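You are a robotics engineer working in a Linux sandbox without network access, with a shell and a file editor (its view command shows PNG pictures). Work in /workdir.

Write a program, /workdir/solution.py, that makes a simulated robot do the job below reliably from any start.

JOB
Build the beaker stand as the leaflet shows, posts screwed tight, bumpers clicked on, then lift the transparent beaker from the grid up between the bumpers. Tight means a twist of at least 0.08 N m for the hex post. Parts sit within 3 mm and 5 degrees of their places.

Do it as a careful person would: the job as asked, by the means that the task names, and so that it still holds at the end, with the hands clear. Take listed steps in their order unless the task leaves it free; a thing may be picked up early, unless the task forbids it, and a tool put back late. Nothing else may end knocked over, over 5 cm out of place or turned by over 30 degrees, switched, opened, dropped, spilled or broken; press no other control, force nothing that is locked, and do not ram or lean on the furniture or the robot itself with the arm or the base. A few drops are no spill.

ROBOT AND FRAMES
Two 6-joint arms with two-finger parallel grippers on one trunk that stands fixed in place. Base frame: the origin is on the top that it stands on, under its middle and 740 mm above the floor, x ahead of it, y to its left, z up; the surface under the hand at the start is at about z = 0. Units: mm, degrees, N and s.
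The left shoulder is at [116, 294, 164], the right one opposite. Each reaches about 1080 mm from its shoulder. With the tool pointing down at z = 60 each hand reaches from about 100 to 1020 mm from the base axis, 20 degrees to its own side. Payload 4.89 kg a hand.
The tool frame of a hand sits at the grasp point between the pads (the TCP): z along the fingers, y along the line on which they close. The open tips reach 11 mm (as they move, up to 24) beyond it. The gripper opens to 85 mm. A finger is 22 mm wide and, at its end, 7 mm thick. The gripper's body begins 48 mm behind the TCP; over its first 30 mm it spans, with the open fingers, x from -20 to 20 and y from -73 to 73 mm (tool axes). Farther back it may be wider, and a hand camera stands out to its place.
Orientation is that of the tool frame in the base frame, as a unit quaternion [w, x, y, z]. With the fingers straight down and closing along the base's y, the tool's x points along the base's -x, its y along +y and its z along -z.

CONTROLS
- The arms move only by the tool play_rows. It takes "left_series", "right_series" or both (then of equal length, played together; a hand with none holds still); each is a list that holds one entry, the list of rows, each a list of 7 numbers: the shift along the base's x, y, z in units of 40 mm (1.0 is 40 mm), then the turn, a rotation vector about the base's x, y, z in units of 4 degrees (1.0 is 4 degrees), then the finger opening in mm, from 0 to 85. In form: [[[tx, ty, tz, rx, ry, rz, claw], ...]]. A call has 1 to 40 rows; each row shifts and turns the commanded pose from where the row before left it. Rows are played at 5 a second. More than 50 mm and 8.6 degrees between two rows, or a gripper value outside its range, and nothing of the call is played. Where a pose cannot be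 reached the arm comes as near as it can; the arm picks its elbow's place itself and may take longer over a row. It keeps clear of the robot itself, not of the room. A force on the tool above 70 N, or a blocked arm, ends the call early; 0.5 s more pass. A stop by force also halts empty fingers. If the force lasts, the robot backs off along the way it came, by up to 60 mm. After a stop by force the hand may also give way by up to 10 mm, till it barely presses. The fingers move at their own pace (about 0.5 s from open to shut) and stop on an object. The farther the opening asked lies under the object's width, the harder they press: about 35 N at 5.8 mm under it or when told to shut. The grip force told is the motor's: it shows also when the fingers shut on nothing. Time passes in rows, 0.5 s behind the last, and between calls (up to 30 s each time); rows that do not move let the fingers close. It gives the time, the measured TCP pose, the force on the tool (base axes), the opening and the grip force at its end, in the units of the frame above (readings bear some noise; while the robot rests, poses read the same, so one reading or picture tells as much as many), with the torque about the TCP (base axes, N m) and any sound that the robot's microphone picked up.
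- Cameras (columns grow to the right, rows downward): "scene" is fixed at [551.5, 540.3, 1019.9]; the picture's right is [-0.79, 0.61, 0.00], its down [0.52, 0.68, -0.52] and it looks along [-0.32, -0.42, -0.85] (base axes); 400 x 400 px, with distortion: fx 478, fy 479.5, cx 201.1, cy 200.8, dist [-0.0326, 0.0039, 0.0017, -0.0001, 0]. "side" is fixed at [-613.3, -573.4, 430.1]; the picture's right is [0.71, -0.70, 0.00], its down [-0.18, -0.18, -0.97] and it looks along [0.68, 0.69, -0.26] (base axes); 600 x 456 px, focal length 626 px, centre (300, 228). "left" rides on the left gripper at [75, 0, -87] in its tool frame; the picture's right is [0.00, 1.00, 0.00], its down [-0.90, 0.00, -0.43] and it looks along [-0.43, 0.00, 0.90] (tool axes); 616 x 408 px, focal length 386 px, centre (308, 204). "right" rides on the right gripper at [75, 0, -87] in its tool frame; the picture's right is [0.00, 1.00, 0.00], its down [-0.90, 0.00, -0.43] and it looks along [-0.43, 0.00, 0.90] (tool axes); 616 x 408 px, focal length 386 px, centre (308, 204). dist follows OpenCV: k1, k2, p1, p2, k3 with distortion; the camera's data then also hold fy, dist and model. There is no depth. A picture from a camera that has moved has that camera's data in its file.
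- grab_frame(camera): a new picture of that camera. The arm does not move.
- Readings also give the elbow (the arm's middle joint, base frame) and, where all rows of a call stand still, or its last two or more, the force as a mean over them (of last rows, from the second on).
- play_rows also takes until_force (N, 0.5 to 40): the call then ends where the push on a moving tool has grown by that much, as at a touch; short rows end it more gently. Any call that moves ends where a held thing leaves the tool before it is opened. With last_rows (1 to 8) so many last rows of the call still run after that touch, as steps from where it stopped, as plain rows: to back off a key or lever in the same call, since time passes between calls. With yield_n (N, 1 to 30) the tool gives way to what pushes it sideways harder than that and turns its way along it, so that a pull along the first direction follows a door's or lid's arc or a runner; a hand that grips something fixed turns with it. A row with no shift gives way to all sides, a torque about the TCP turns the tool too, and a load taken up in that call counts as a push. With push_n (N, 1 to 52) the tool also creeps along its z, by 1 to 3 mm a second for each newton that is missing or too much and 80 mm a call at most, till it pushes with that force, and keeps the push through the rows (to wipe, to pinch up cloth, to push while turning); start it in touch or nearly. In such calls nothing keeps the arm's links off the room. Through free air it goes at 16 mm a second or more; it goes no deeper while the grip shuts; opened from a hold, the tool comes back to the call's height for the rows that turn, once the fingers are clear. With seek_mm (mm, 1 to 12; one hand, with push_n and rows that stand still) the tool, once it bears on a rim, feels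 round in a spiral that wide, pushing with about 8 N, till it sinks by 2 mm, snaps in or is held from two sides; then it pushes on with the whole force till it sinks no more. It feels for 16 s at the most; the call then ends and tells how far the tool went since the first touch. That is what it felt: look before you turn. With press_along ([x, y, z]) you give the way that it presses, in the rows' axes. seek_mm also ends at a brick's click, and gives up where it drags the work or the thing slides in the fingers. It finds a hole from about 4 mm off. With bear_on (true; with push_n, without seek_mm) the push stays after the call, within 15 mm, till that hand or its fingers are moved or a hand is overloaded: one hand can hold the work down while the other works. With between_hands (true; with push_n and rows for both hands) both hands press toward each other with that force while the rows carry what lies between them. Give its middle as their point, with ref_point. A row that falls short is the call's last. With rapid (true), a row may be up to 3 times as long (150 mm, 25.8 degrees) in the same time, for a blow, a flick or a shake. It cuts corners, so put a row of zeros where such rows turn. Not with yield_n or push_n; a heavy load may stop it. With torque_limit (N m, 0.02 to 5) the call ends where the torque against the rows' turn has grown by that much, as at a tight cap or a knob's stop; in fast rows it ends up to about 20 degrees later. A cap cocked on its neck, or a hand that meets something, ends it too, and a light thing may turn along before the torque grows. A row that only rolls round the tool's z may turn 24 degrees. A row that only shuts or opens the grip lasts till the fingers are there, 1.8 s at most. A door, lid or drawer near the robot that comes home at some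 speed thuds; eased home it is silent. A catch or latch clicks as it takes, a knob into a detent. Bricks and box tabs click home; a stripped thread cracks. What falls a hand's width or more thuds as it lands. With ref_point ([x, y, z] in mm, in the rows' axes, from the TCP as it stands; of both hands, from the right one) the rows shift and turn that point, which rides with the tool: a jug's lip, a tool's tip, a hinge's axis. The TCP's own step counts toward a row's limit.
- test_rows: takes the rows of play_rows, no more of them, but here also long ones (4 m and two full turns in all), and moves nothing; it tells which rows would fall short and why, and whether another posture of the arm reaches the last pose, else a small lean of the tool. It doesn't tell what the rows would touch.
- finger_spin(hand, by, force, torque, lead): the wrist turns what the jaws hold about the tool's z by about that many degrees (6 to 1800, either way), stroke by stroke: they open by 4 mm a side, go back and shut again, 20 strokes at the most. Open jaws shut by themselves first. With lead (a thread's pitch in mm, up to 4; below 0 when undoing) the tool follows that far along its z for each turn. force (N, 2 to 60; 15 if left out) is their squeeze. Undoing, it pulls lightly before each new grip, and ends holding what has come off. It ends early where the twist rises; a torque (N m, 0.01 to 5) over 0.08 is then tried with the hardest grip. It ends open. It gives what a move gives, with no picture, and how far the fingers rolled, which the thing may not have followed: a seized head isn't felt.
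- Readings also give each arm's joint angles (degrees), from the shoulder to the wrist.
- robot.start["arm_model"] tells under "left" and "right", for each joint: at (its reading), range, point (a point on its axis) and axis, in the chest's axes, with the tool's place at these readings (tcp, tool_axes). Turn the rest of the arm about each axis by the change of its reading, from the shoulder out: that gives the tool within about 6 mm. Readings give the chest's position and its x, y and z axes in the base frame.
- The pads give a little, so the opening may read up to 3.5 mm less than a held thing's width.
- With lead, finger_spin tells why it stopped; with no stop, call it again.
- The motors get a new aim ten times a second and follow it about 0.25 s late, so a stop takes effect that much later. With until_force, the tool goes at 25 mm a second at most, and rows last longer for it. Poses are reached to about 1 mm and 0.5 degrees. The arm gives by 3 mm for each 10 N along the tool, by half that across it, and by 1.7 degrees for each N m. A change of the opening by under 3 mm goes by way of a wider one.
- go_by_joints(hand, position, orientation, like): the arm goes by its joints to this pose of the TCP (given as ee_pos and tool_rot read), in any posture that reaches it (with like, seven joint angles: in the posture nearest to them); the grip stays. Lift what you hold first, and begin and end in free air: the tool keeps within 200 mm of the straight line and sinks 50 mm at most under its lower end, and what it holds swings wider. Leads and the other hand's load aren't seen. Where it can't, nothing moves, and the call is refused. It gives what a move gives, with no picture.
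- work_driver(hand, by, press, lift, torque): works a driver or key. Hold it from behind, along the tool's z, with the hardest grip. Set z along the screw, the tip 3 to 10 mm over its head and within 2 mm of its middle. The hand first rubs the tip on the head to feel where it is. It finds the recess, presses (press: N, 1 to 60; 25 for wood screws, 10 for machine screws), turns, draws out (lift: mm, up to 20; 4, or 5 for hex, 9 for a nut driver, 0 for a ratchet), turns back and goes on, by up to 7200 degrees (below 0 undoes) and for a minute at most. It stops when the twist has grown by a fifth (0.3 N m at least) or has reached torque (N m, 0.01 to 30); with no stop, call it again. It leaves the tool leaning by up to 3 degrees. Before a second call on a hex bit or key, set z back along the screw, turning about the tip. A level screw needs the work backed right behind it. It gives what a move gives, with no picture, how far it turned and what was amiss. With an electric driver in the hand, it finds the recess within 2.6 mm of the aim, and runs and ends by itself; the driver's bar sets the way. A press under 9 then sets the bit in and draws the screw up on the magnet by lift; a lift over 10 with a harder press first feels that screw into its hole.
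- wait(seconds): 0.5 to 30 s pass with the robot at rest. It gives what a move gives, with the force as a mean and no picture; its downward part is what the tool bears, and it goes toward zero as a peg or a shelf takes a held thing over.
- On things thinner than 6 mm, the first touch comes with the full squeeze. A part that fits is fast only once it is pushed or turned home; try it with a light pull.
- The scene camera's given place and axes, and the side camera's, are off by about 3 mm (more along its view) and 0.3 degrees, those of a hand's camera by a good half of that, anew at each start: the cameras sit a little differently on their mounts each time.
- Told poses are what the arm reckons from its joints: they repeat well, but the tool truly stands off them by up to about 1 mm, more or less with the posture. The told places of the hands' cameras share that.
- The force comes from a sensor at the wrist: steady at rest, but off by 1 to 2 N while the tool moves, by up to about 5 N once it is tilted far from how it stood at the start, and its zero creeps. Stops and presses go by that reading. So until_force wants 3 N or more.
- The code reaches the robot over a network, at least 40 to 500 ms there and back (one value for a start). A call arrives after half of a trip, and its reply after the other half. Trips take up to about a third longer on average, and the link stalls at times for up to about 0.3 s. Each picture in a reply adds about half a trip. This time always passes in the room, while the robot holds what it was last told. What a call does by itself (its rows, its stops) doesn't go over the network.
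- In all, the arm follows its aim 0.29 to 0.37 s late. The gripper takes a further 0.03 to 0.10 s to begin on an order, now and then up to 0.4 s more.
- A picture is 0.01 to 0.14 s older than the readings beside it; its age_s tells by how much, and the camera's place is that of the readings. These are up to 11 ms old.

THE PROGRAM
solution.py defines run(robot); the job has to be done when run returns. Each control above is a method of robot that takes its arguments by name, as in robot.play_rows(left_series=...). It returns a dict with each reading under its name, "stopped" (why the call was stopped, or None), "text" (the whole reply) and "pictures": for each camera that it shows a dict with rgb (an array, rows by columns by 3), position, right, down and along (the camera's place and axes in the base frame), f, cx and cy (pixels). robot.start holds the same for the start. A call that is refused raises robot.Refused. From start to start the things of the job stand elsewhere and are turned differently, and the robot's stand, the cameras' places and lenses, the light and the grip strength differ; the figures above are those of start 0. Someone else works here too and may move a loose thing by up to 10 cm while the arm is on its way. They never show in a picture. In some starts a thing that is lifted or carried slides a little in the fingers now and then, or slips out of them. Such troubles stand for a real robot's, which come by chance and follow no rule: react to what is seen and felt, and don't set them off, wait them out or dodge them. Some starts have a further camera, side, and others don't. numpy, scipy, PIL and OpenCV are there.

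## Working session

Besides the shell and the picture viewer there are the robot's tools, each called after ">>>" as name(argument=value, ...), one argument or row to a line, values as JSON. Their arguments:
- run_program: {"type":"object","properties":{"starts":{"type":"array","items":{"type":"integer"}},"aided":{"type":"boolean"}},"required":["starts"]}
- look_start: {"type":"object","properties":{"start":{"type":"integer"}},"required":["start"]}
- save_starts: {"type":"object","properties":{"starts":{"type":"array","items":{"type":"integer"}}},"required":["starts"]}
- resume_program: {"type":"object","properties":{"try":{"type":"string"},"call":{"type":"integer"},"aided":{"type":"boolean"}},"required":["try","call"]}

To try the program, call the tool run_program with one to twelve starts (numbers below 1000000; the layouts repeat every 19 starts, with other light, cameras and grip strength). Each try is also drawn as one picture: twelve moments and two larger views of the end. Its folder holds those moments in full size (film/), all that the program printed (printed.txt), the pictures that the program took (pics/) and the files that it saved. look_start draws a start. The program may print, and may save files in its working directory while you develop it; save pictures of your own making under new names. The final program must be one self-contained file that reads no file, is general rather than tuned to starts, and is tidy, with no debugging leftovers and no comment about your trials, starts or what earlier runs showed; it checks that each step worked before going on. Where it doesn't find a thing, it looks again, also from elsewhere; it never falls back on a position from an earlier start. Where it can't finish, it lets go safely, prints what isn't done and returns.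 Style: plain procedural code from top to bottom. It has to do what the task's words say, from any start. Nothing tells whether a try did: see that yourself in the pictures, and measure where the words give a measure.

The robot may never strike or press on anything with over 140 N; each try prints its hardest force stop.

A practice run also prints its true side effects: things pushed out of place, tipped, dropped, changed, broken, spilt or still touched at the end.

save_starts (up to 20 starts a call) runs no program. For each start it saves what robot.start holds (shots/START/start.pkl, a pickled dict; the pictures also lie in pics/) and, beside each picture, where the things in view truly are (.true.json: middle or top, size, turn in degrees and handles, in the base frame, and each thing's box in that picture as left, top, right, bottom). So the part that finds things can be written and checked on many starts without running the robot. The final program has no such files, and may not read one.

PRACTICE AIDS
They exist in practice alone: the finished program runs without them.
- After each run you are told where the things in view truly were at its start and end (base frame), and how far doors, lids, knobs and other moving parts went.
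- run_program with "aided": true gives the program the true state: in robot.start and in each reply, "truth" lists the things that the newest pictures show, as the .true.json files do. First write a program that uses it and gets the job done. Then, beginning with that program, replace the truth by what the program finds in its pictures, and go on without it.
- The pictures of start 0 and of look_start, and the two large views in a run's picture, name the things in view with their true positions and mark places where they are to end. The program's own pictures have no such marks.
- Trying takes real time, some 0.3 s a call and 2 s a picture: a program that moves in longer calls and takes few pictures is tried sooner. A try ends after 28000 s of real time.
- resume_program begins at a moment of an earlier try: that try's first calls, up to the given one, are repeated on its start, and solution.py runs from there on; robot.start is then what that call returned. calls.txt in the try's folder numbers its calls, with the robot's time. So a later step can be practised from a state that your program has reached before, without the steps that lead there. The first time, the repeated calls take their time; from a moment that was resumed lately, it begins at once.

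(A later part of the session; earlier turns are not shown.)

```bash
cd /workdir && cat src/c_view.py src/d_outline.py
```

```text
# ---------------------------------------------------------------- pictures

def mounted(view, error):
    """The view with its camera's place corrected by a mounting error (mm, degrees)."""
    eye, axes = view["told"]
    return dict(view, eye=eye + error[:3] @ axes, axes=turn(error[3:]) @ axes)


def view_of(hand, reply):
    picture = reply["pictures"][hand]
    axes = Rotation.from_matrix([picture[name] for name in ("right", "down", "along")]).as_matrix()
    view = dict(hand=hand, rgb=np.asarray(picture["rgb"], np.float32), f=picture["f"],
                centre=np.array([picture["cx"], picture["cy"]]) - 0.5,
                told=(np.array(picture["position"], float), axes))
    return mounted(view, mount[hand])


def look(robot, hand):
    return view_of(hand, noted(robot.grab_frame(camera=hand)))


def project(view, points):
    local = (np.asarray(points) - view["eye"]) @ view["axes"].T
    return view["centre"] + view["f"] * local[..., :2] / np.maximum(local[..., 2:], 1e-3)


def sample(image, pixels):
    """The image's values at these pixels; zero outside."""
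    flat = np.asarray(pixels, np.float32).reshape(-1, 2)
    padded = np.zeros((-(-len(flat) // 1024) * 1024, 2), np.float32)
    padded[:len(flat)] = np.clip(flat, -5, 5000)
    values = cv2.remap(image, padded.reshape(-1, 1024, 2), None, cv2.INTER_LINEAR)
    values = values.reshape(len(padded), -1)[:len(flat)]
    return values.reshape(np.shape(pixels)[:-1] + image.shape[2:])


def mesh(xs, ys):
    return np.stack(np.meshgrid(xs, ys, indexing="ij"), axis=-1)


# ------------------------------------------------------- perforated plates

def dark_holes(view, frame, reach):
    """Middles (mm, in the frame's plane) of the hole-sized dark spots around its origin."""
    steps = np.arange(-reach, reach, 0.5)
    pixels = project(view, placed(frame, lifted(mesh(steps, steps))))
    grey = cv2.GaussianBlur(sample(view["rgb"].mean(axis=2), pixels), (0, 0), 1.0)
    ground = cv2.morphologyEx(grey, cv2.MORPH_CLOSE, np.ones((15, 15), np.uint8))
    dark = (ground - grey) / (ground + 8)
    blob = cv2.GaussianBlur(dark, (0, 0), 3.0) - cv2.GaussianBlur(dark, (0, 0), 7.0)
    peaks = np.argwhere((blob == cv2.dilate(blob, np.ones((13, 13), np.uint8))) & (blob > 0.03))
    window = mesh(np.arange(-7, 8), np.arange(-7, 8))
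    holes = []
    for i, j in peaks[((peaks >= 7) & (peaks < len(steps) - 7)).all(axis=1)]:
        patch = dark[i - 7:i + 8, j - 7:j + 8]
        weight = np.clip(patch / patch.max() - 0.3, 0, 0.4)
        middle = (weight[..., None] * window).sum(axis=(0, 1)) / weight.sum()
        holes.append(((i, j) + middle) * 0.5 - reach)
    return np.reshape(holes, (-1, 2))


def grown_lattice(holes, seed, steps):
    """Indices and whole-number coordinates of the holes in one lattice with the seed."""
    coords = (holes - holes[seed]) @ np.linalg.inv(steps)
    members = np.array([seed])
    for radius in (1.5, 2.3, 3.2, 4.5, 6, 8, 11, 15, 20, 26):
        nodes = np.round(coords)
        near = np.flatnonzero((np.abs(coords - nodes).max(axis=1) < 0.11)
                              & (np.linalg.norm(nodes, axis=1) < radius))
        company = cKDTree(nodes[near]).query_ball_point(nodes[near], 1.5, return_length=True)
        members = near[company >= 4]
        if len(members) < 5:
            break
        mapping, _ = cv2.findHomography(holes[members], nodes[members])
        if mapping is None:
            break
        coords = cv2.perspectiveTransform(holes[None], mapping)[0]
    return members, np.round(coords[members])


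def fitted_frame(view, frame, points, pixels):
    """The frame near this one in which these points show at these pixels."""
    def moved(x):
        return frame[0] + x[:3], turn(x[3:]) @ frame[1]

    def misfit(x):
        return (project(view, placed(moved(x), points)) - pixels).ravel()

    return moved(least_squares(misfit, np.zeros(6), loss="soft_l1", f_scale=0.4).x)


def lattices(view, frame, reach):
    """The hole lattices near the frame's plane, largest first: frame, nodes and pixels of each."""
    holes = dark_holes(view, frame, reach)
    if len(holes) < 16:
        return []
    distance, index = cKDTree(holes).query(holes, 5)
    offsets = holes[index[:, 1:]] - holes[:, None]
    seeds = ((np.abs(distance[:, 1:] - PITCH) < 3).all(axis=1)
             & (np.linalg.norm(offsets.sum(axis=1), axis=1) < 1.2))
    found = []
    while seeds.any():
        seed = np.argmax(seeds)
        seeds[seed] = False
        first = offsets[seed, 0]
        second = offsets[seed, np.argmax(offsets[seed] @ [-first[1], first[0]])]
        if abs(unit(first) @ unit(second)) > 0.25:
            continue
        members, nodes = grown_lattice(holes, seed, np.array([first, second]))
        if len(members) < 16:
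            continue
        seeds[members] = False
        pixels = project(view, placed(frame, lifted(holes[members])))
        guess = placed(frame, lifted(holes[seed])), frame[1] @ yawed(heading(first))
        found.append((fitted_frame(view, guess, lifted(nodes * PITCH), pixels), nodes, pixels))
    return sorted(found, key=lambda lattice: -len(lattice[1]))


def matched_holes(view, frame, nodes, reach):
    """The holes of a plate that lies within half a pitch of the frame: points and pixels."""
    points, pixels = np.zeros((0, 3)), np.zeros((0, 2))
    for own, own_nodes, own_pixels in lattices(view, frame, reach):
        local = within(frame, placed(own, lifted(own_nodes * PITCH)))
        whole = np.round(local[:, :2] / PITCH)
        good = ((cKDTree(nodes).query(whole)[0] == 0) & (np.abs(local[:, 2]) < 8)
                & (np.abs(local[:, :2] - whole * PITCH).max(axis=1) < 5.5))
        if good.mean() > 0.8:
            points = np.vstack([points, lifted(whole[good] * PITCH)])
            pixels = np.vstack([pixels, own_pixels[good]])
    return points, pixels


def plate_in(view, near):
    """The frame of the stand, from the base plate's rows of holes and its end with the studs."""
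    for (origin, rot), nodes, _ in lattices(view, (at_height(near, PLATE_TOP), np.eye(3)), 330):
        if tilt(rot[:, 2]) > 4 or abs(origin[2] - PLATE_TOP) > 10:
            continue
        frame = origin, yawed(wrapped(heading(rot[:, 0]), 90))
        whole = np.round(within(frame, placed((origin, rot), lifted(nodes * PITCH)))[:, :2] / PITCH)
        rows, columns = [values[counts >= 4] for values, counts in
                         (np.unique(whole[:, k], return_counts=True) for k in (0, 1))]
        if len(rows) and len(columns) > 12 and np.ptp(rows) == 12:
            middle = placed(frame, lifted(PITCH * np.array([rows.min() + 6, columns.max() - 6])))
            return middle, frame[1]
    return None


def calibrate(hand, views, frame):
    """Fits the hand camera's mounting error and the stand's frame to views of the base plate."""
    seen = [(view, *matched_holes(view, frame, PLATE_NODES, 200)) for view in views]
    seen = [item for item in seen if len(item[1]) >= 30]
    if len(seen) < 3:
        raise Unfinished("the base plate does not show well enough")

    def plate(x):
        return frame[0] + x[6:9], yawed(x[9]) @ frame[1]

    def misfit(x):
        errors = [(project(mounted(view, x[:6]), placed(plate(x), points)) - pixels).ravel()
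                  / np.sqrt(len(points)) / 0.6 for view, points, pixels in seen]
        return np.concatenate(errors + [x[:3] / 2, x[3:6] / 0.2, [(plate(x)[0][2] - PLATE_TOP) / 0.7]])

    x = least_squares(misfit, np.zeros(10)).x
    mount[hand], stand[hand] = x[:6], plate(x)


# ---------------------------------------------------------------- outlines

def tip_reach(opening):
    """How far the finger tips reach beyond the TCP."""
    return np.sqrt(57.15 ** 2 - (opening / 2 - 4.9) ** 2) - 32


def finger_sections(opening):
    """Cross-sections of one finger from its tip back: z, half width in x, least and most y."""
    tip, inner = tip_reach(opening), opening / 2
    outer = 62 + opening * 11 / 85
    return [(tip, 11, inner, inner + 7), (tip - 17, 11, inner, inner + 9),
            (tip - 37, 14, inner, inner + 23), (tip - 48, 16, inner + 1, inner + 33),
            (-48, 20, 6 + inner / 2, outer - 4), (-78, 20, 0, outer)]


def unhidden(view, opening):
    """1 where the fingers leave the camera's view free."""
    mask = np.ones(view["rgb"].shape[:2], np.uint8)
    in_tool = dict(view, eye=CAMERA_AT, axes=(turn([0, -CAMERA_LEAN, 0]) @ yawed(90)).T)
    in_tool = mounted(dict(in_tool, told=(in_tool["eye"], in_tool["axes"])), mount[view["hand"]])
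    sections = finger_sections(opening)
    for side in (-1, 1):
        for pair in zip(sections, sections[1:]):
            corners = [(x, side * y, z) for z, half, *ys in pair for x in (-half, half) for y in ys]
            pixels = np.round(project(in_tool, corners)).astype(np.int32)
            cv2.fillConvexPoly(mask, cv2.convexHull(pixels), 0)
    return cv2.erode(mask, np.ones((5, 5), np.uint8), borderValue=0).astype(np.float32)


def with_edges(view, opening):
    """Adds the edge directions (as doubled angles, sharp and spread out) and the colour maps."""
    logs = np.log(cv2.GaussianBlur(view["rgb"], (0, 0), 0.8) + 12)
    dx, dy = (cv2.Sobel(logs, -1, k, 1 - k, scale=0.125) for k in (1, 0))
    doubled = np.dstack([(dx * dx - dy * dy).mean(axis=2), 2 * (dx * dy).mean(axis=2)])
    energy = (dx * dx + dy * dy).mean(axis=2)
    floor = max(0.008 ** 2, 6 * np.percentile(energy, 30))
    edges = doubled / (floor + cv2.dilate(energy, np.ones((3, 3), np.uint8)))[..., None]
    edges *= (energy / (cv2.dilate(energy, np.ones((3, 3), np.uint8)) + 1e-12))[..., None] ** 0.5
    free = unhidden(view, opening)
    red, green, blue = np.moveaxis(logs, 2, 0)
    table = np.clip((green - (red + blue) / 2 - 0.13) / 0.08, 0, 1) * np.clip((green - red - 0.08) / 0.08, 0, 1)
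    brass = np.clip(((red + green) / 2 - blue - 0.3) / 0.2, 0, 1) * np.clip((red - green + 0.25) / 0.1, 0, 1)
    navy = np.clip((blue - red - 0.35) / 0.2, 0, 1) * np.clip((blue - green - 0.12) / 0.15, 0, 1)
    steel = (1 - table) * (1 - brass) * (1 - navy)
    dark = steel * np.clip((np.percentile(green, 70) - green - 0.15) / 0.2, 0, 1)
    colours = dict(table=table, brass=brass, navy=navy, steel=steel, dark=dark)
    return dict(view, sharp=np.dstack([edges, free]),
                soft=np.dstack([2 * cv2.GaussianBlur(edges, (0, 0), 1.5), free]),
                colours={name: np.dstack([share * free, free]) for name, share in colours.items()})


def pieces(start, end, normals, section):
    """An edge cut into short pieces: middle, extent, the normals of its two faces and the
    section of the outline that it counts for."""
    start, end = np.array(start, float), np.array(end, float)
    count = max(1, round(np.linalg.norm(end - start) / 5))
    return [[start + (end - start) * (k + 0.5) / count, (end - start) / count, *normals, (section, 0, 0)]
            for k in range(count)]


def round_outline(profile):
    """Edges of a turned body, given as (height, radius, section), for an eye on its x side."""
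    edges, slopes = [], [(-1.0, 0.0)]
    for (h0, r0, _), (h1, r1, section) in zip(profile, profile[1:]):
        slopes.append(unit([r0 - r1, h1 - h0]))
        if h1 > h0:
            for side in (-1, 1):
                edges += pieces((0, side * r0, h0), (0, side * r1, h1), [(1, 0, 0)] * 2,
                                SIDES if h0 == 0 else section)
    slopes.append((1.0, 0.0))
    for (height, radius, section), below, above in zip(profile, slopes, slopes[1:]):
        if below[0] > above[0] + 0.1 or (height > 0 and below[0] == -1):
            continue
        count, smooth = max(8, round(radius * 1.8)), np.dot(below, above) > 0.75
        for angle in (np.arange(count) + 0.5) * 360 / count:
            out, along = yawed(angle).T[:2]
            edges.append([radius * out + height * UP, along * radius * 2 * np.pi / count,
                          below[0] * UP + below[1] * out, above[0] * UP + above[1] * out,
                          (section, smooth, 0)])
    return np.array(edges)


def hexagon_outline(flats, height):
    edges = []
    for angle in range(0, 360, 60):
        face, next_face = yawed(angle)[:, 0], yawed(angle + 60)[:, 0]
        first, second = (yawed(angle + k)[:, 0] * flats / np.sqrt(3) for k in (-30, 30))
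        edges += pieces(first, second, [face, -UP], FOOT)
        edges += pieces(first + height * UP, second + height * UP, [face, UP], SHOULDER)
        edges += pieces(second, second + height * UP, [face, next_face], SIDES)
    return np.array(edges)


SIDES, FOOT, SHOULDER, TIP = range(4)
STUD = [(60, 4, TIP), (73, 4, TIP), (76, 2.8, TIP)]
KINDS = {
    "hex post": dict(colour="steel", width=19.0, radius=10.2, body=60.0, length=76.0,
                     rough=round_outline([(0, 10.2, FOOT), (60, 10.2, SHOULDER)] + STUD),
                     round=round_outline(STUD), facets=hexagon_outline(19.0, 60.0)),
    "spacer": dict(colour="brass", width=18.0, radius=9.0, body=60.0, length=69.0,
                   round=round_outline([(0, 9, FOOT), (60, 9, SHOULDER), (60, 4, TIP), (65, 4, TIP),
                                        (69, 2.2, TIP)])),
    "bumper": dict(colour="navy", width=16.5, radius=8.2, body=16.5, length=21.0,
                   round=round_outline([(0, 8.2, FOOT), (16.5, 8.2, SHOULDER), (21, 5.2, TIP)])),
    "handle": dict(colour="dark", width=16.0, radius=8.0, body=43.0, length=43.0,
                   round=round_outline([(0, 8, FOOT), (43, 8, SHOULDER)])),
}


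def edge_sums(view, edges, origins, rots, layer):
    """For each pose and section of the edges: how much the picture bears out, and how much shows."""
    origins = ((origins - view["eye"]) @ view["axes"].T).astype(np.float32)
    rots = (view["axes"] @ rots).astype(np.float32)
    middle, extent, first, second = (np.moveaxis(rots @ edges[:, k].T.astype(np.float32), 1, 0)
                                     for k in range(4))
    middle += origins.T[..., None]
    first, second = (first * middle).sum(axis=0) < 0, (second * middle).sum(axis=0) < 0
    facing = np.where(edges[:, 4, 1] > 0, first ^ second, first | second)
    depth = np.maximum(middle[2], 1)
    x, y = middle[:2] / depth
    dx, dy = extent[0] - x * extent[2], extent[1] - y * extent[2]
    square = dx * dx + dy * dy + 1e-9
    seen = sample(view[layer], np.stack([x, y], axis=-1) * view["f"] + view["centre"])
    weight = np.sqrt(square) * facing * seen[..., 2]
    agreement = ((dy * dy - dx * dx) * seen[..., 0] - 2 * dx * dy * seen[..., 1]) / square
    sections = (edges[:, 4, :1] == np.arange(4)).astype(np.float32)
    return np.array([(agreement * weight) @ sections, weight @ sections])


def outline_sums(view, kind, origins, rots, layer):
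    shape = KINDS[kind]
    axis = rots[:, :, 2]
    across = unit(np.cross(axis, view["eye"] - origins) + 1e-6)
    facing = np.stack([np.cross(across, axis), across, axis], axis=2)
    if layer == "soft" and "rough" in shape:
        return edge_sums(view, shape["rough"], origins, facing, layer)
    sums = edge_sums(view, shape["round"], origins, facing, layer)
    if "facets" in shape:
        sums += edge_sums(view, shape["facets"], origins, rots, layer)
    return sums


def shown(view, points):
    """Whether the points lie in the picture and clear of the fingers."""
    return sample(view["sharp"], project(view, points))[..., 2] > 0.5


def outline_match(views, kind, origins, rots, layer="sharp"):
    """How well the views bear out all sections of the part's outline, for each pose."""
    total = np.zeros((2, len(origins), 4))
    middles = origins + rots[:, :, 2] * KINDS[kind]["length"] / 2
    for view in views:
        some = shown(view, middles) | shown(view, origins)
        if some.any():
            total[:, some] += outline_sums(view, kind, origins[some], rots[some], layer)
    overall = total[0].sum(axis=1) / (total[1].sum(axis=1) + KINDS[kind]["length"])
    shares = (total[0] + 6 * overall[:, None]) / (total[1] + 12)
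    return np.exp(np.log(np.maximum(shares, -0.05) + 0.1).mean(axis=1)) - 0.1


def colour_match(views, kind, origins, axes):
    """The share of the part's axis that shows in its colour, for each pose."""
    shape = KINDS[kind]
    points = origins[:, None] + axes[:, None] * shape["body"] * np.array([0.2, 0.55, 0.9])[:, None]
    total = sum(sample(view["colours"][shape["colour"]], project(view, points)).sum(axis=1)
                for view in views)
    return total[:, 0] / (total[:, 1] + 0.5)


def best_pose(score, frame, spread, pivot=0.0, rounds=10, count=150):
    """Climbs to the best scoring frame nearby by random search. The spread is a matrix whose
    rows are typical changes: a shift in mm and a turn in degrees about a point on the z axis."""
    chance = np.random.default_rng(0)
    middle, scatter = np.zeros(len(spread)), np.eye(len(spread))
    best = middle
    for _ in range(rounds):
        tries = middle + chance.standard_normal((count, len(spread))) @ scatter
        tries[0] = best
        change = tries @ spread
        rots = Rotation.from_rotvec(change[:, 3:], degrees=True).as_matrix() @ frame[1]
        origins = frame[0] + change[:, :3] + pivot * (frame[1][:, 2] - rots[:, :, 2])
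        scores = score(origins, rots)
        order = np.argsort(-scores)
        elite, best = tries[order[:count // 8]], tries[order[0]]
        spreading = 0.7 * np.atleast_2d(np.cov(elite.T)) + 0.3 * scatter.T @ scatter
        middle, scatter = elite.mean(axis=0), np.linalg.cholesky(spreading).T
    return (origins[order[0]], rots[order[0]]), scores[order[0]]
```

```bash
cd /workdir && cat src/e_parts.py src/f_deck.py src/g_beaker.py dev/collect.py
```

```text
# ---------------------------------------------------- finding the small parts

def middle_of(part):
    return placed(part["frame"], UP * KINDS[part["kind"]]["length"] / 2)


def is_upright(part):
    return tilt(part["frame"][1][:, 2]) < 12


def along_axes(axes):
    """Rotations whose z lies along these axes and whose y is level."""
    level = unit(np.cross(UP, axes) + [0, 1e-6, 0])
    return np.stack([np.cross(level, axes), level, axes], axis=-1)


def upright_guesses(views, kind, spots, floors):
    origins = np.vstack([lifted(spots, z) for z in floors])
    origins = origins[colour_match(views, kind, origins, UP[None]) > 0.5]
    return origins, np.tile(np.eye(3), (len(origins), 1, 1))


def tumbled_guesses(views, kind, spots, floors):
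    """Poses of a short part on its side or head wherever its colour shows."""
    shape = KINDS[kind]
    middles = np.vstack([lifted(spots, z + shape["radius"]) for z in floors])
    middles = middles[colour_match(views, kind, middles, 0 * UP[None]) > 0.8]
    axes = np.array([yawed(angle)[:, 0] for angle in range(0, 360, 20)] + [-UP])
    origins = middles[:, None] - axes * shape["length"] / 2
    return origins.reshape(-1, 3), np.tile(along_axes(axes), (len(middles), 1, 1))


def lying_guesses(views, kind, spots, floors):
    """Poses of a post that lies or leans beside a straight line in a picture."""
    shape, area = KINDS[kind], cKDTree(spots)
    heights = [(z + 9, z + 9) for z in floors] + [(12, 20), (20, 12), (12, 28), (28, 12)]
    origins, axes = [np.zeros((0, 3))], [np.zeros((0, 3))]
    for view in views:
        grey = (view["rgb"][..., 0] ** 0.7 * 5).astype(np.uint8)
        lines = cv2.createLineSegmentDetector().detect(grey)[0]
        if lines is None:
            continue
        pixels = lines.reshape(-1, 2, 2)
        rays = lifted((pixels - view["centre"]) / view["f"], 1.0) @ view["axes"]
        for zs in heights:
            ends = view["eye"] + rays * ((zs - view["eye"][2]) / np.minimum(rays[..., 2], -0.1))[..., None]
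            length = np.linalg.norm(ends[:, 1] - ends[:, 0], axis=1)
            ends = ends[(length > 25) & (length < 75) & (area.query(ends.mean(axis=1)[:, :2])[0] < 15)]
            middle, axis = ends.mean(axis=1), unit(ends[:, 1] - ends[:, 0])
            across = unit(np.cross(axis, middle - view["eye"]))
            for side, slide, sense in mesh3((-1, 1), (-12, -6, 0, 6, 12), (-1, 1)):
                origins.append(middle + side * shape["radius"] * across
                               + axis * (slide - sense * shape["body"] / 2))
                axes.append(sense * axis)
    origins, axes = np.vstack(origins), np.vstack(axes)
    good = (colour_match(views, kind, origins, axes) > 0.5) & (np.abs(axes[:, 2]) < 0.5)
    return origins[good], along_axes(axes[good])


def mesh3(*ranges):
    return np.stack(np.meshgrid(*ranges, indexing="ij"), axis=-1).reshape(-1, len(ranges))


def refined(views, kind, frame, reach=2.0):
    """The part whose outline fits the views best near this frame, with its score."""
    shape, axis = KINDS[kind], frame[1][:, 2]
    spread = np.hstack([np.eye(3) * reach, np.zeros((3, 3))])
    if abs(axis[2]) < 0.98:
        spread = np.vstack([spread, np.hstack([np.zeros((2, 3)), frame[1].T[:2] * 2 * reach])])
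    pivot = shape["length"] / 2
    frame, _ = best_pose(lambda o, r: outline_match(views, kind, o, r, "soft"), frame, spread, pivot, 6, 100)
    spread = spread * 0.6 / reach
    if "facets" in shape:
        rots = np.array([frame[1] @ yawed(angle) for angle in range(0, 60, 3)])
        frame = frame[0], rots[np.argmax(outline_match(views, kind, np.tile(frame[0], (20, 1)), rots))]
        spread = np.vstack([spread, [0, 0, 0, *(4 * frame[1][:, 2])]])
    frame, score = best_pose(lambda o, r: outline_match(views, kind, o, r), frame, spread, pivot)
    colour = colour_match(views, kind, frame[0][None], frame[1][None, :, 2])[0]
    return dict(kind=kind, frame=frame, score=score * min(1.0, colour / 0.6))


def best_of(views, kind, guesses, count):
    """The parts that the most promising of the guessed poses lead to."""
    origins, rots = guesses
    scores = np.concatenate([np.zeros(0)] + [
        outline_match(views, kind, origins[k:k + 4000], rots[k:k + 4000], "soft")
        for k in range(0, len(origins), 4000)])
    middles = origins + rots[:, :, 2] * KINDS[kind]["length"] / 2
    parts = []
    while len(parts) < count and (scores > 0.1).any():
        k = np.argmax(scores)
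        parts.append(refined(views, kind, (origins[k], rots[k])))
        scores[(np.linalg.norm(middles - middles[k], axis=1) < 14) & (rots[:, :, 2] @ rots[k, :, 2] > 0.5)] = 0
    return parts


def axis_points(part, count=7):
    return placed(part["frame"], np.linspace(0.1, 0.9, count)[:, None] * UP * KINDS[part["kind"]]["length"])


def distinct(parts):
    """The best of those parts that take up the same room, best first."""
    kept = []
    for part in sorted(parts, key=lambda part: -part["score"]):
        if all(cKDTree(axis_points(other)).query(axis_points(part))[0].min() > 14 for other in kept):
            kept.append(part)
    return kept


def find_parts(views, kind, spots, floors, count):
    fallen = tumbled_guesses if kind == "bumper" else lying_guesses
    return distinct(best_of(views, kind, upright_guesses(views, kind, spots, floors), count)
                    + best_of(views, kind, fallen(views, kind, spots, floors), 2 * count))


# --------------------------------------------------------- finding the decks

def deck_edges():
    """The outline of a deck's top, whose middle is the origin, and of its tabs on the x sides."""
    rim, tabs = [], []
    for quarter in range(4):
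        rot = yawed(90 * quarter)
        rim += pieces(rot @ [DECK_HALF, -DECK_HALF, 0], rot @ [DECK_HALF, DECK_HALF, 0], [UP, UP], SIDES)
        for angle in range(0, 360, 30):
            out, along = yawed(angle).T[:2]
            rim.append([lifted(CORNERS[quarter]) + 4.6 * out, 2.4 * along, UP, UP, (FOOT, 0, 0)])
    for side in (-1, 1):
        for x, face in ((DECK_HALF - TAB[0], -1), (DECK_HALF, 1)):
            normal = (side * face, 0, 0)
            tabs += pieces((side * x, -TAB[1], TAB[2]), (side * x, TAB[1], TAB[2]), [UP, normal], SIDES)
            for y in (-TAB[1], TAB[1]):
                tabs += pieces((side * x, y, 0), (side * x, y, TAB[2]), [normal, (0, y, 0)], FOOT)
    return np.array(rim), np.array(tabs)


DECK_HALF, DECK_THICK, TAB = 69.85, 3.0, (3.0, 35.5, 14.5)
DECK_RIM, DECK_TABS = deck_edges()


def edge_share(views, edges, frame):
    total = sum(edge_sums(view, edges, frame[0][None], frame[1][None], "soft") for view in views)[:, 0, :2]
    return (total[0] / (total[1] + 10)).mean()


def decks_in(view, near, reach):
    """The frames of the decks near this frame; which sides have the tabs is left open."""
    decks = []
    for frame, nodes, pixels in lattices(view, near, reach):
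        if len(nodes) < 25:
            continue
        middles = mesh3(*(np.arange(nodes[:, k].max() - 7, nodes[:, k].min() + 8) for k in (0, 1)))
        inside = [(np.abs(nodes - middle) <= 5).all(axis=1) for middle in middles]
        rated = [(edge_share([view], DECK_RIM, (placed(frame, lifted(middle * PITCH)), frame[1]))
                  - 0.02 * (~held).sum(), k) for k, (middle, held) in enumerate(zip(middles, inside))
                 if held.mean() > 0.9]
        if rated and max(rated)[0] > 0.12:
            k = max(rated)[1]
            own = nodes - middles[k]
            square = cKDTree(DECK_NODES).query(own)[0] == 0
            guess = placed(frame, lifted(middles[k] * PITCH)), frame[1]
            decks.append(fitted_frame(view, guess, lifted(own[square] * PITCH), pixels[square]))
    return decks


def with_tabs(views, frame):
    """The deck with its x axis toward a tab, and which of the two decks it is."""
    frames = [frame, (frame[0], frame[1] @ yawed(90))]
    points = mesh3((-68.5, 68.5), (-25, -10, 10, 25), (8, 14))
    navy = [sum(sample(view["colours"]["navy"], project(view, placed(each, points))).sum(axis=0)
                for view in views) for each in frames]
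    navy = [blue / (seen + 1) for blue, seen in navy]
    if max(navy) > 0.3:
        return dict(kind="pinned deck", frame=frames[np.argmax(navy)], score=max(navy))
    shares = [edge_share(views, DECK_TABS, each) for each in frames]
    return dict(kind="plain deck", frame=frames[np.argmax(shares)], score=abs(shares[0] - shares[1]))


# -------------------------------------------------------- finding the beaker

def rim_edges():
    """The lip of the beaker, whose foot is the origin and whose spout points along x."""
    edges = []
    for radius, section in ((38.0, SIDES), (34.8, FOOT)):
        for angle in range(45, 320, 6):
            out, along = yawed(angle).T[:2]
            edges.append([radius * out + 81 * UP, 4 * along, UP, UP, (section, 0, 0)])
    return np.array(edges)


BEAKER_RIM, HANDLE_FOOT = rim_edges(), np.array([-65.0, 0.0, 34.0])


def beaker_match(views, origins, rots, layer):
    total = sum(edge_sums(view, BEAKER_RIM, origins, rots, layer) for view in views).sum(axis=2)
    handle = outline_match(views, "handle", origins + rots @ HANDLE_FOOT, rots, layer)
    return np.sqrt(np.maximum(total[0] / (total[1] + 100), 0) * np.maximum(handle, 0))


def find_beaker(views, spots, floors):
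    """The beaker, from its dark handle and the lip around it; None if there is no handle."""
    guesses = upright_guesses(views, "handle", spots, np.add(floors, HANDLE_FOOT[2]))
    rots = np.array([yawed(angle) for angle in np.arange(0, 360, 1.5)])
    spread = np.diag([1.0, 1.0, 1.0, 0, 0, 1.0])[[0, 1, 2, 5]]
    found = []
    for handle in best_of(views, "handle", guesses, 8):
        origins = handle["frame"][0] - rots @ HANDLE_FOOT
        k = np.argmax(beaker_match(views, origins, rots, "soft"))
        frame, _ = best_pose(lambda o, r: beaker_match(views, o, r, "soft"), (origins[k], rots[k]), spread)
        frame, score = best_pose(lambda o, r: beaker_match(views, o, r, "sharp"), frame, spread / 2)
        found.append(dict(kind="beaker", frame=frame, score=score))
    return sorted(found, key=lambda beaker: -beaker["score"])

import pickle
LOG=[]
def shot(robot,hand,tag):
    r=noted(robot.grab_frame(camera=hand))
    LOG.append((tag,hand,r))
    return view_of(hand,r)
def go(robot,hand,pose,z=None):
    p=tool(hand)
    z=max(p[0][2],pose[0][2],z or 0)
    r=move(robot,hand,[(at_height(p[0],z),p[1]),(at_height(pose[0],z),pose[1]),pose],OPEN)
    if r['stopped'] or 'out of reach' in r['text']: print('PROBLEM',hand,pose[0],r['text'].split('\n')[-1])
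    e=wrist_roll(hand,*tool(hand))-r[hand+'_joint angles'][6]
    if abs(e)>3: print('roll',e)
def run(robot):
    noted(robot.start)
    park={h:(np.array([380.,SIDE[h]*600,380]),DOWN) for h in HANDS}
    for h in HANDS: go(robot,h,park[h])
    go(robot,'left',camera_pose([380,-40,0],420,0))
    f=plate_in(shot(robot,'left','plate'),[330,-40])
    print(f[0],heading(f[1][:,0]))
    for h in HANDS:
        vs=[]
        for yaw,lean,d in [(0,0,260),(80,0,260),(-80,0,260),(-80,25,270),(0,25,270),(80,25,270)]:
            go(robot,h,camera_pose(placed(f,[0,-10,0]),d,yaw,lean))
            vs.append(shot(robot,h,'cal'))
        calibrate(h,vs,f)
        print(h,mount[h].round(2),stand[h][0].round(2),round(heading(stand[h][1][:,0]),2))
        ys=[-20,170,360] if h=='left' else [-170,-340]
        for k,y in enumerate(ys):
            for x in ([170,330,490] if k%2==0 else [490,330,170]):
                go(robot,h,camera_pose([x,f[0][1]+y,0],400,0))
                shot(robot,h,'survey')
        go(robot,h,park[h])
    pickle.dump(dict(log=LOG,mount=mount,stand=stand,start={k:v for k,v in robot.start.items() if k!='pictures'}),open('log.pkl','wb'))
```

```bash
cd /workdir && cat dev/logs.py dev/motion.py dev/viz.py dev/evalfind.py dev/evalbig.py dev/mont.py; cat tmp/tab.py; ls runs; python3 tmp/tab.py 0 1 | head -80
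```

```text
import pickle,sys,numpy as np
from PIL import Image, ImageDraw
def load(run): return pickle.load(open(f'/workdir/runs/{run}/log.pkl','rb'))
def mont(ims,cols,out='/workdir/tmp/a.png',scale=1,labels=None):
    ims=[Image.fromarray(np.clip(i,0,255).astype(np.uint8)) for i in ims]
    ims=[i.resize((int(i.width*scale),int(i.height*scale)),Image.LANCZOS) for i in ims]
    w=max(i.width for i in ims);h=max(i.height for i in ims)
    W=Image.new('RGB',(w*cols,h*((len(ims)+cols-1)//cols)))
    for k,i in enumerate(ims):
        if labels: ImageDraw.Draw(i).text((3,3),str(labels[k]),fill=(255,255,0))
        W.paste(i,((k%cols)*w,(k//cols)*h))
    W.save(out)
import numpy as np, json, pickle, time
from scipy.spatial.transform import Rotation
DOWN=np.diag([-1.,1,-1]); UP=np.array([0,0,1.])
S={}
def rot(v): return Rotation.from_rotvec(np.asarray(v,float),degrees=True).as_matrix()
def rotvec(R): return Rotation.from_matrix(R).as_rotvec(degrees=True)
def Rz(a): return rot([0,0,a])
def Ry(a): return rot([0,a,0])
def Rx(a): return rot([a,0,0])
def Rq(q): return Rotation.from_quat([q[1],q[2],q[3],q[0]]).as_matrix()
def note(r):
    S.update({k:v for k,v in r.items() if k!='pictures'}); return r
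def pose(h): return np.array(S[h+'_ee_pos'],float),Rq(S[h+'_tool_rot'])
def split(R):
    z=R[:,2]; ax=np.cross(-UP,z); s=np.linalg.norm(ax)
    sw=ax/max(s,1e-9)*np.degrees(np.arctan2(s,-z[2]))
    M=rot(-sw)@R@DOWN.T
    return sw,np.degrees(np.arctan2(M[1,0],M[0,0]))
def play(robot,h,rows,**kw):
    for i in range(0,len(rows),40):
        r=note(robot.play_rows(**{h+'_series':[[list(map(float,x)) for x in rows[i:i+40]]]},**kw))
        if r['stopped']: break
    return r
def move(robot,h,p,R,g=85,step=40,turn=8,**kw):
    p0,R0=pose(h); s0,y0=split(R0); s1,y1=split(R)
    j7=S[h+'_joint angles'][6]; sg=1 if h=='left' else -1
    dy=(y1-y0+180)%360-180
    if abs(j7+sg*dy)>185: dy-=360*np.sign(dy)
    d=np.array(p,float)-p0
    n=max(1,int(np.ceil(max(np.linalg.norm(d)/step,np.hypot(dy,np.linalg.norm(s1-s0))/turn))))
    Rs=[rot(s0+(s1-s0)*k/n)@Rz(y0+dy*k/n)@DOWN for k in range(n+1)]
    rows=[list(d/n/40)+list(rotvec(Rs[k+1]@Rs[k].T)/4)+[g] for k in range(n)]
    r=play(robot,h,rows,**kw)
    if r['stopped']: print('stopped',r['stopped'])
    return r
def snap(robot,h,name):
    r=note(robot.grab_frame(camera=h))
    pic=r['pictures'][h]
    pickle.dump({'pic':pic,'S':dict(S)},open(name+'.pkl','wb'))
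    return r
CAM=np.array([75.,0,-87]); ALONG=np.array([-0.431,0,0.9024])
def look_pose(target,dist,R):
    return np.array(target,float)-R@ALONG*dist-R@CAM
def show(tag,r,h):
    std=('clock','left_','right_','chest')
    extra=[l[:110] for l in r['text'].split('\n') if not l.startswith(std) and 'joints allow' not in l]
    sw,y=split(Rq(r[h+'_tool_rot']))
    print(tag,'t',r['clock'],'p',r[h+'_ee_pos'],'r',np.round([sw[0],sw[1],y],1),'F',r[h+'_force'],'T',r[h+'_ft_torque'],'o',r[h+'_opening'],'g',r[h+'_grip_force'],'j7',r[h+'_joint angles'][6],extra)
def truth(r,name):
    return [(t['centre'],t['yaw'],t['tilt']) for t in r.get('truth',[]) if t['name']==name]
import numpy as np, cv2
def overlay(C,view,kind,frame,size=45,out=300,draw=True):
    mid=frame[0]+frame[1][:,2]*C.KINDS[kind]['length']/2
    c=C.project(view,mid); d=(mid-view['eye'])@view['axes'][2]
    half=size*view['f']/d; s=out/(2*half)
    M=np.array([[s,0,out/2-s*c[0]],[0,s,out/2-s*c[1]]])
    im=cv2.warpAffine(view['rgb'],M,(out,out),flags=cv2.INTER_CUBIC).clip(0,255).astype(np.uint8)
    if not draw: return im
    ax=frame[1][:,2]; ac=C.unit(np.cross(ax,view['eye']-frame[0])+1e-6); F=np.stack([np.cross(ac,ax),ac,ax],1)
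    sh=C.KINDS[kind]
    for E,R in [(sh['round'],F)]+([(sh['facets'],frame[1])] if 'facets' in sh else []):
        P=frame[0]+E[:,0]@R.T
        vis=(((E[:,2]@R.T)*(P-view['eye'])).sum(1)<0)|(((E[:,3]@R.T)*(P-view['eye'])).sum(1)<0)
        for p in C.project(view,P[vis]):
            q=M@[p[0],p[1],1]; cv2.circle(im,(int(q[0]*16),int(q[1]*16)),16,(255,0,0),-1,cv2.LINE_AA,4)
    return im
import sys; sys.path.insert(0,'/workdir/dev')
import core as C,pickle,time
from core import *
from logs import *
np.set_printoptions(precision=1,suppress=True)
NAME={'hex post':'hex post','spacer':'brass spacer','bumper':'guide bumper'}
for run in sys.argv[1:]:
    D=load(run); mount.update(D['mount']); stand.update(D['stand'])
    vs=[with_edges(view_of(h,r),85) for tag,h,r in D['log'] if tag=='survey']
    T={(t['name'],tuple(t['centre'])):t for tag,h,r in D['log'] for t in r['truth']}
    c=stand['left'][0]
    spots=mesh(np.arange(30,c[0]+260,2.5),np.arange(c[1]-480,c[1]+520,2.5)).reshape(-1,2)
    for kind in KINDS:
        t=time.process_time()
        P=find_parts(vs,kind,spots,(0,6,12.7),8)
        s='';n=0
        for p in P[:7]:
            m=middle_of(p); d=[(np.linalg.norm(m-k[1]),t) for k,t in T.items() if k[0]==NAME[kind]]
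            e,tt=min(d,key=lambda x:x[0])
            s+=' %.2f'%p['score']+('' if is_upright(p) else 'L')+('[e%.1f%s]'%(e,'' if abs(tt['tilt']-tilt(p['frame'][1][:,2]))<8 else ' TILT') if e<8 else str(m.round().astype(int)))
        print(run,kind,'%.0fs'%(time.process_time()-t),s)
import sys; sys.path.insert(0,'/workdir/dev')
import core as C,pickle,time
from core import *
from logs import *
np.set_printoptions(precision=1,suppress=True)
for run in sys.argv[1:]:
    D=load(run); mount.update(D['mount']); stand.update(D['stand'])
    vs=[with_edges(view_of(h,r),85) for tag,h,r in D['log'] if tag=='survey']
    T={t['name']:t for tag,h,r in D['log'] for t in r['truth']}
    c=stand['left'][0]
    spots=mesh(np.arange(c[0]-190,c[0]+190,2.5),np.arange(c[1]-350,c[1]+20,2.5)).reshape(-1,2)
    B=find_beaker(vs,spots,(0,12.7,31)); t=T['small transparent beaker']
    f=B[0]['frame']
    print(run,'beaker',[round(b['score'],2) for b in B[:3]],placed(f,[-17.5,0,41])-t['centre'],round(heading(f[1][:,0])-t['yaw'],1))
    s=''
    for v in vs:
        for f in decks_in(v,(at_height(v['eye'],18),np.eye(3)),330):
            d=with_tabs(vs,f); t=T[d['kind']]
            s+=' %s%.2f(%.0f,%.0f)'%(d['kind'][:2],d['score'],np.linalg.norm(placed(d['frame'],[0,0,6])-t['centre']),wrapped(heading(d['frame'][1][:,0])-t['yaw']-90,180))
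    print('   ',s)
import sys,pickle
from PIL import Image, ImageDraw
# usage: mont.py out cols scale rot files...
out,cols,scale,rot=sys.argv[1],int(sys.argv[2]),float(sys.argv[3]),int(sys.argv[4])
ims=[]
for f in sys.argv[5:]:
    im=Image.fromarray(pickle.load(open(f,'rb'))['pic']['rgb']) if f.endswith('pkl') else Image.open(f).convert('RGB')
    if rot: im=im.rotate(rot,expand=True)
    im=im.resize((int(im.width*scale),int(im.height*scale)),Image.LANCZOS)
    ImageDraw.Draw(im).text((4,4),f.split('/')[-1],fill=(255,255,0))
    ims.append(im)
w=max(i.width for i in ims);h=max(i.height for i in ims)
W=Image.new('RGB',(w*cols,h*((len(ims)+cols-1)//cols)))
for k,i in enumerate(ims): W.paste(i,((k%cols)*w,(k//cols)*h))
W.save(out)
import json,glob,pickle,sys
for i in map(int,sys.argv[1:]):
    T={}
    for f in glob.glob(f'shots/{i}/pics/*.true.json'):
        for t in json.load(open(f))['things']:
            T[(t['name'],tuple(t['centre']))]=t
    d=pickle.load(open(f'shots/{i}/start.pkl','rb'))
    print('==',i,'L',d['left_ee_pos'],'R',d['right_ee_pos'],'chest',d['chest position'],d['chest axes'][0], list(d['pictures']))
    by={}
    for k in sorted(T):
        t=T[k]
        s='(%d,%d,%d'%tuple(t['centre'])
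        if t['name'] in('plain deck','pinned deck','small transparent beaker','hex post') or t['tilt']: s+=' y%d'%t['yaw']
        if t['tilt']: s+=' t%d z%s'%(t['tilt'],t['foot_top_z'])
        by.setdefault(t['name'],[]).append(s+')')
    for n in by: print('  ',n,' '.join(by[n]))
002_start1
003_start1
004_start1
005_start11
006_start11
007_start0
007_start1
007_start13
007_start15
007_start18
007_start6
007_start9
== 0 L [554.6, 493.0, 253.0] R [473.2, -36.4, 298.6] chest [-0.0, -0.0, 164.0] [1.0, -0.0002, 0.0] ['scene', 'right', 'left', 'side']
   brass spacer (62,190,35) (157,58,35) (337,233,41) (381,83,35)
   guide bumper (108,135,11) (119,-77,11) (119,25,11) (161,104,11)
   hex post (186,195,44 y-90) (241,195,44 y-90) (279,187,44 y70) (351,195,44 y-90)
   parts bin (548,510,63)
   pinned deck (274,-330,22 y-129 t8 z[0.0, 44.0])
   plain deck (261,432,22 y-170 t10 z[0.0, 45.0])
   small transparent beaker (253,-123,72 y35)
== 1 L [533.7, 173.5, 248.4] R [526.6, -193.1, 291.5] chest [0.2, -0.1, 164.0] [1.0, 0.0, 0.0] ['scene', 'right', 'left', 'side']
   brass spacer (148,-14,35) (468,-22,35) (475,290,35) (517,90,35)
   guide bumper (203,-77,11) (206,-123,11) (257,-193,11) (261,-19,11)
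   hex post (285,45,44 y-90) (340,45,44 y-90) (342,-16,22 y3 t70 z[-4.0, 49.0]) (450,45,44 y-90)
   leaflet (665,-129,133)
   pinned deck (374,-462,24 y-148 t9 z[0.0, 48.0])
   plain deck (266,229,20 y121 t7 z[0.0, 40.0])
   small transparent beaker (353,-273,72 y35)
```

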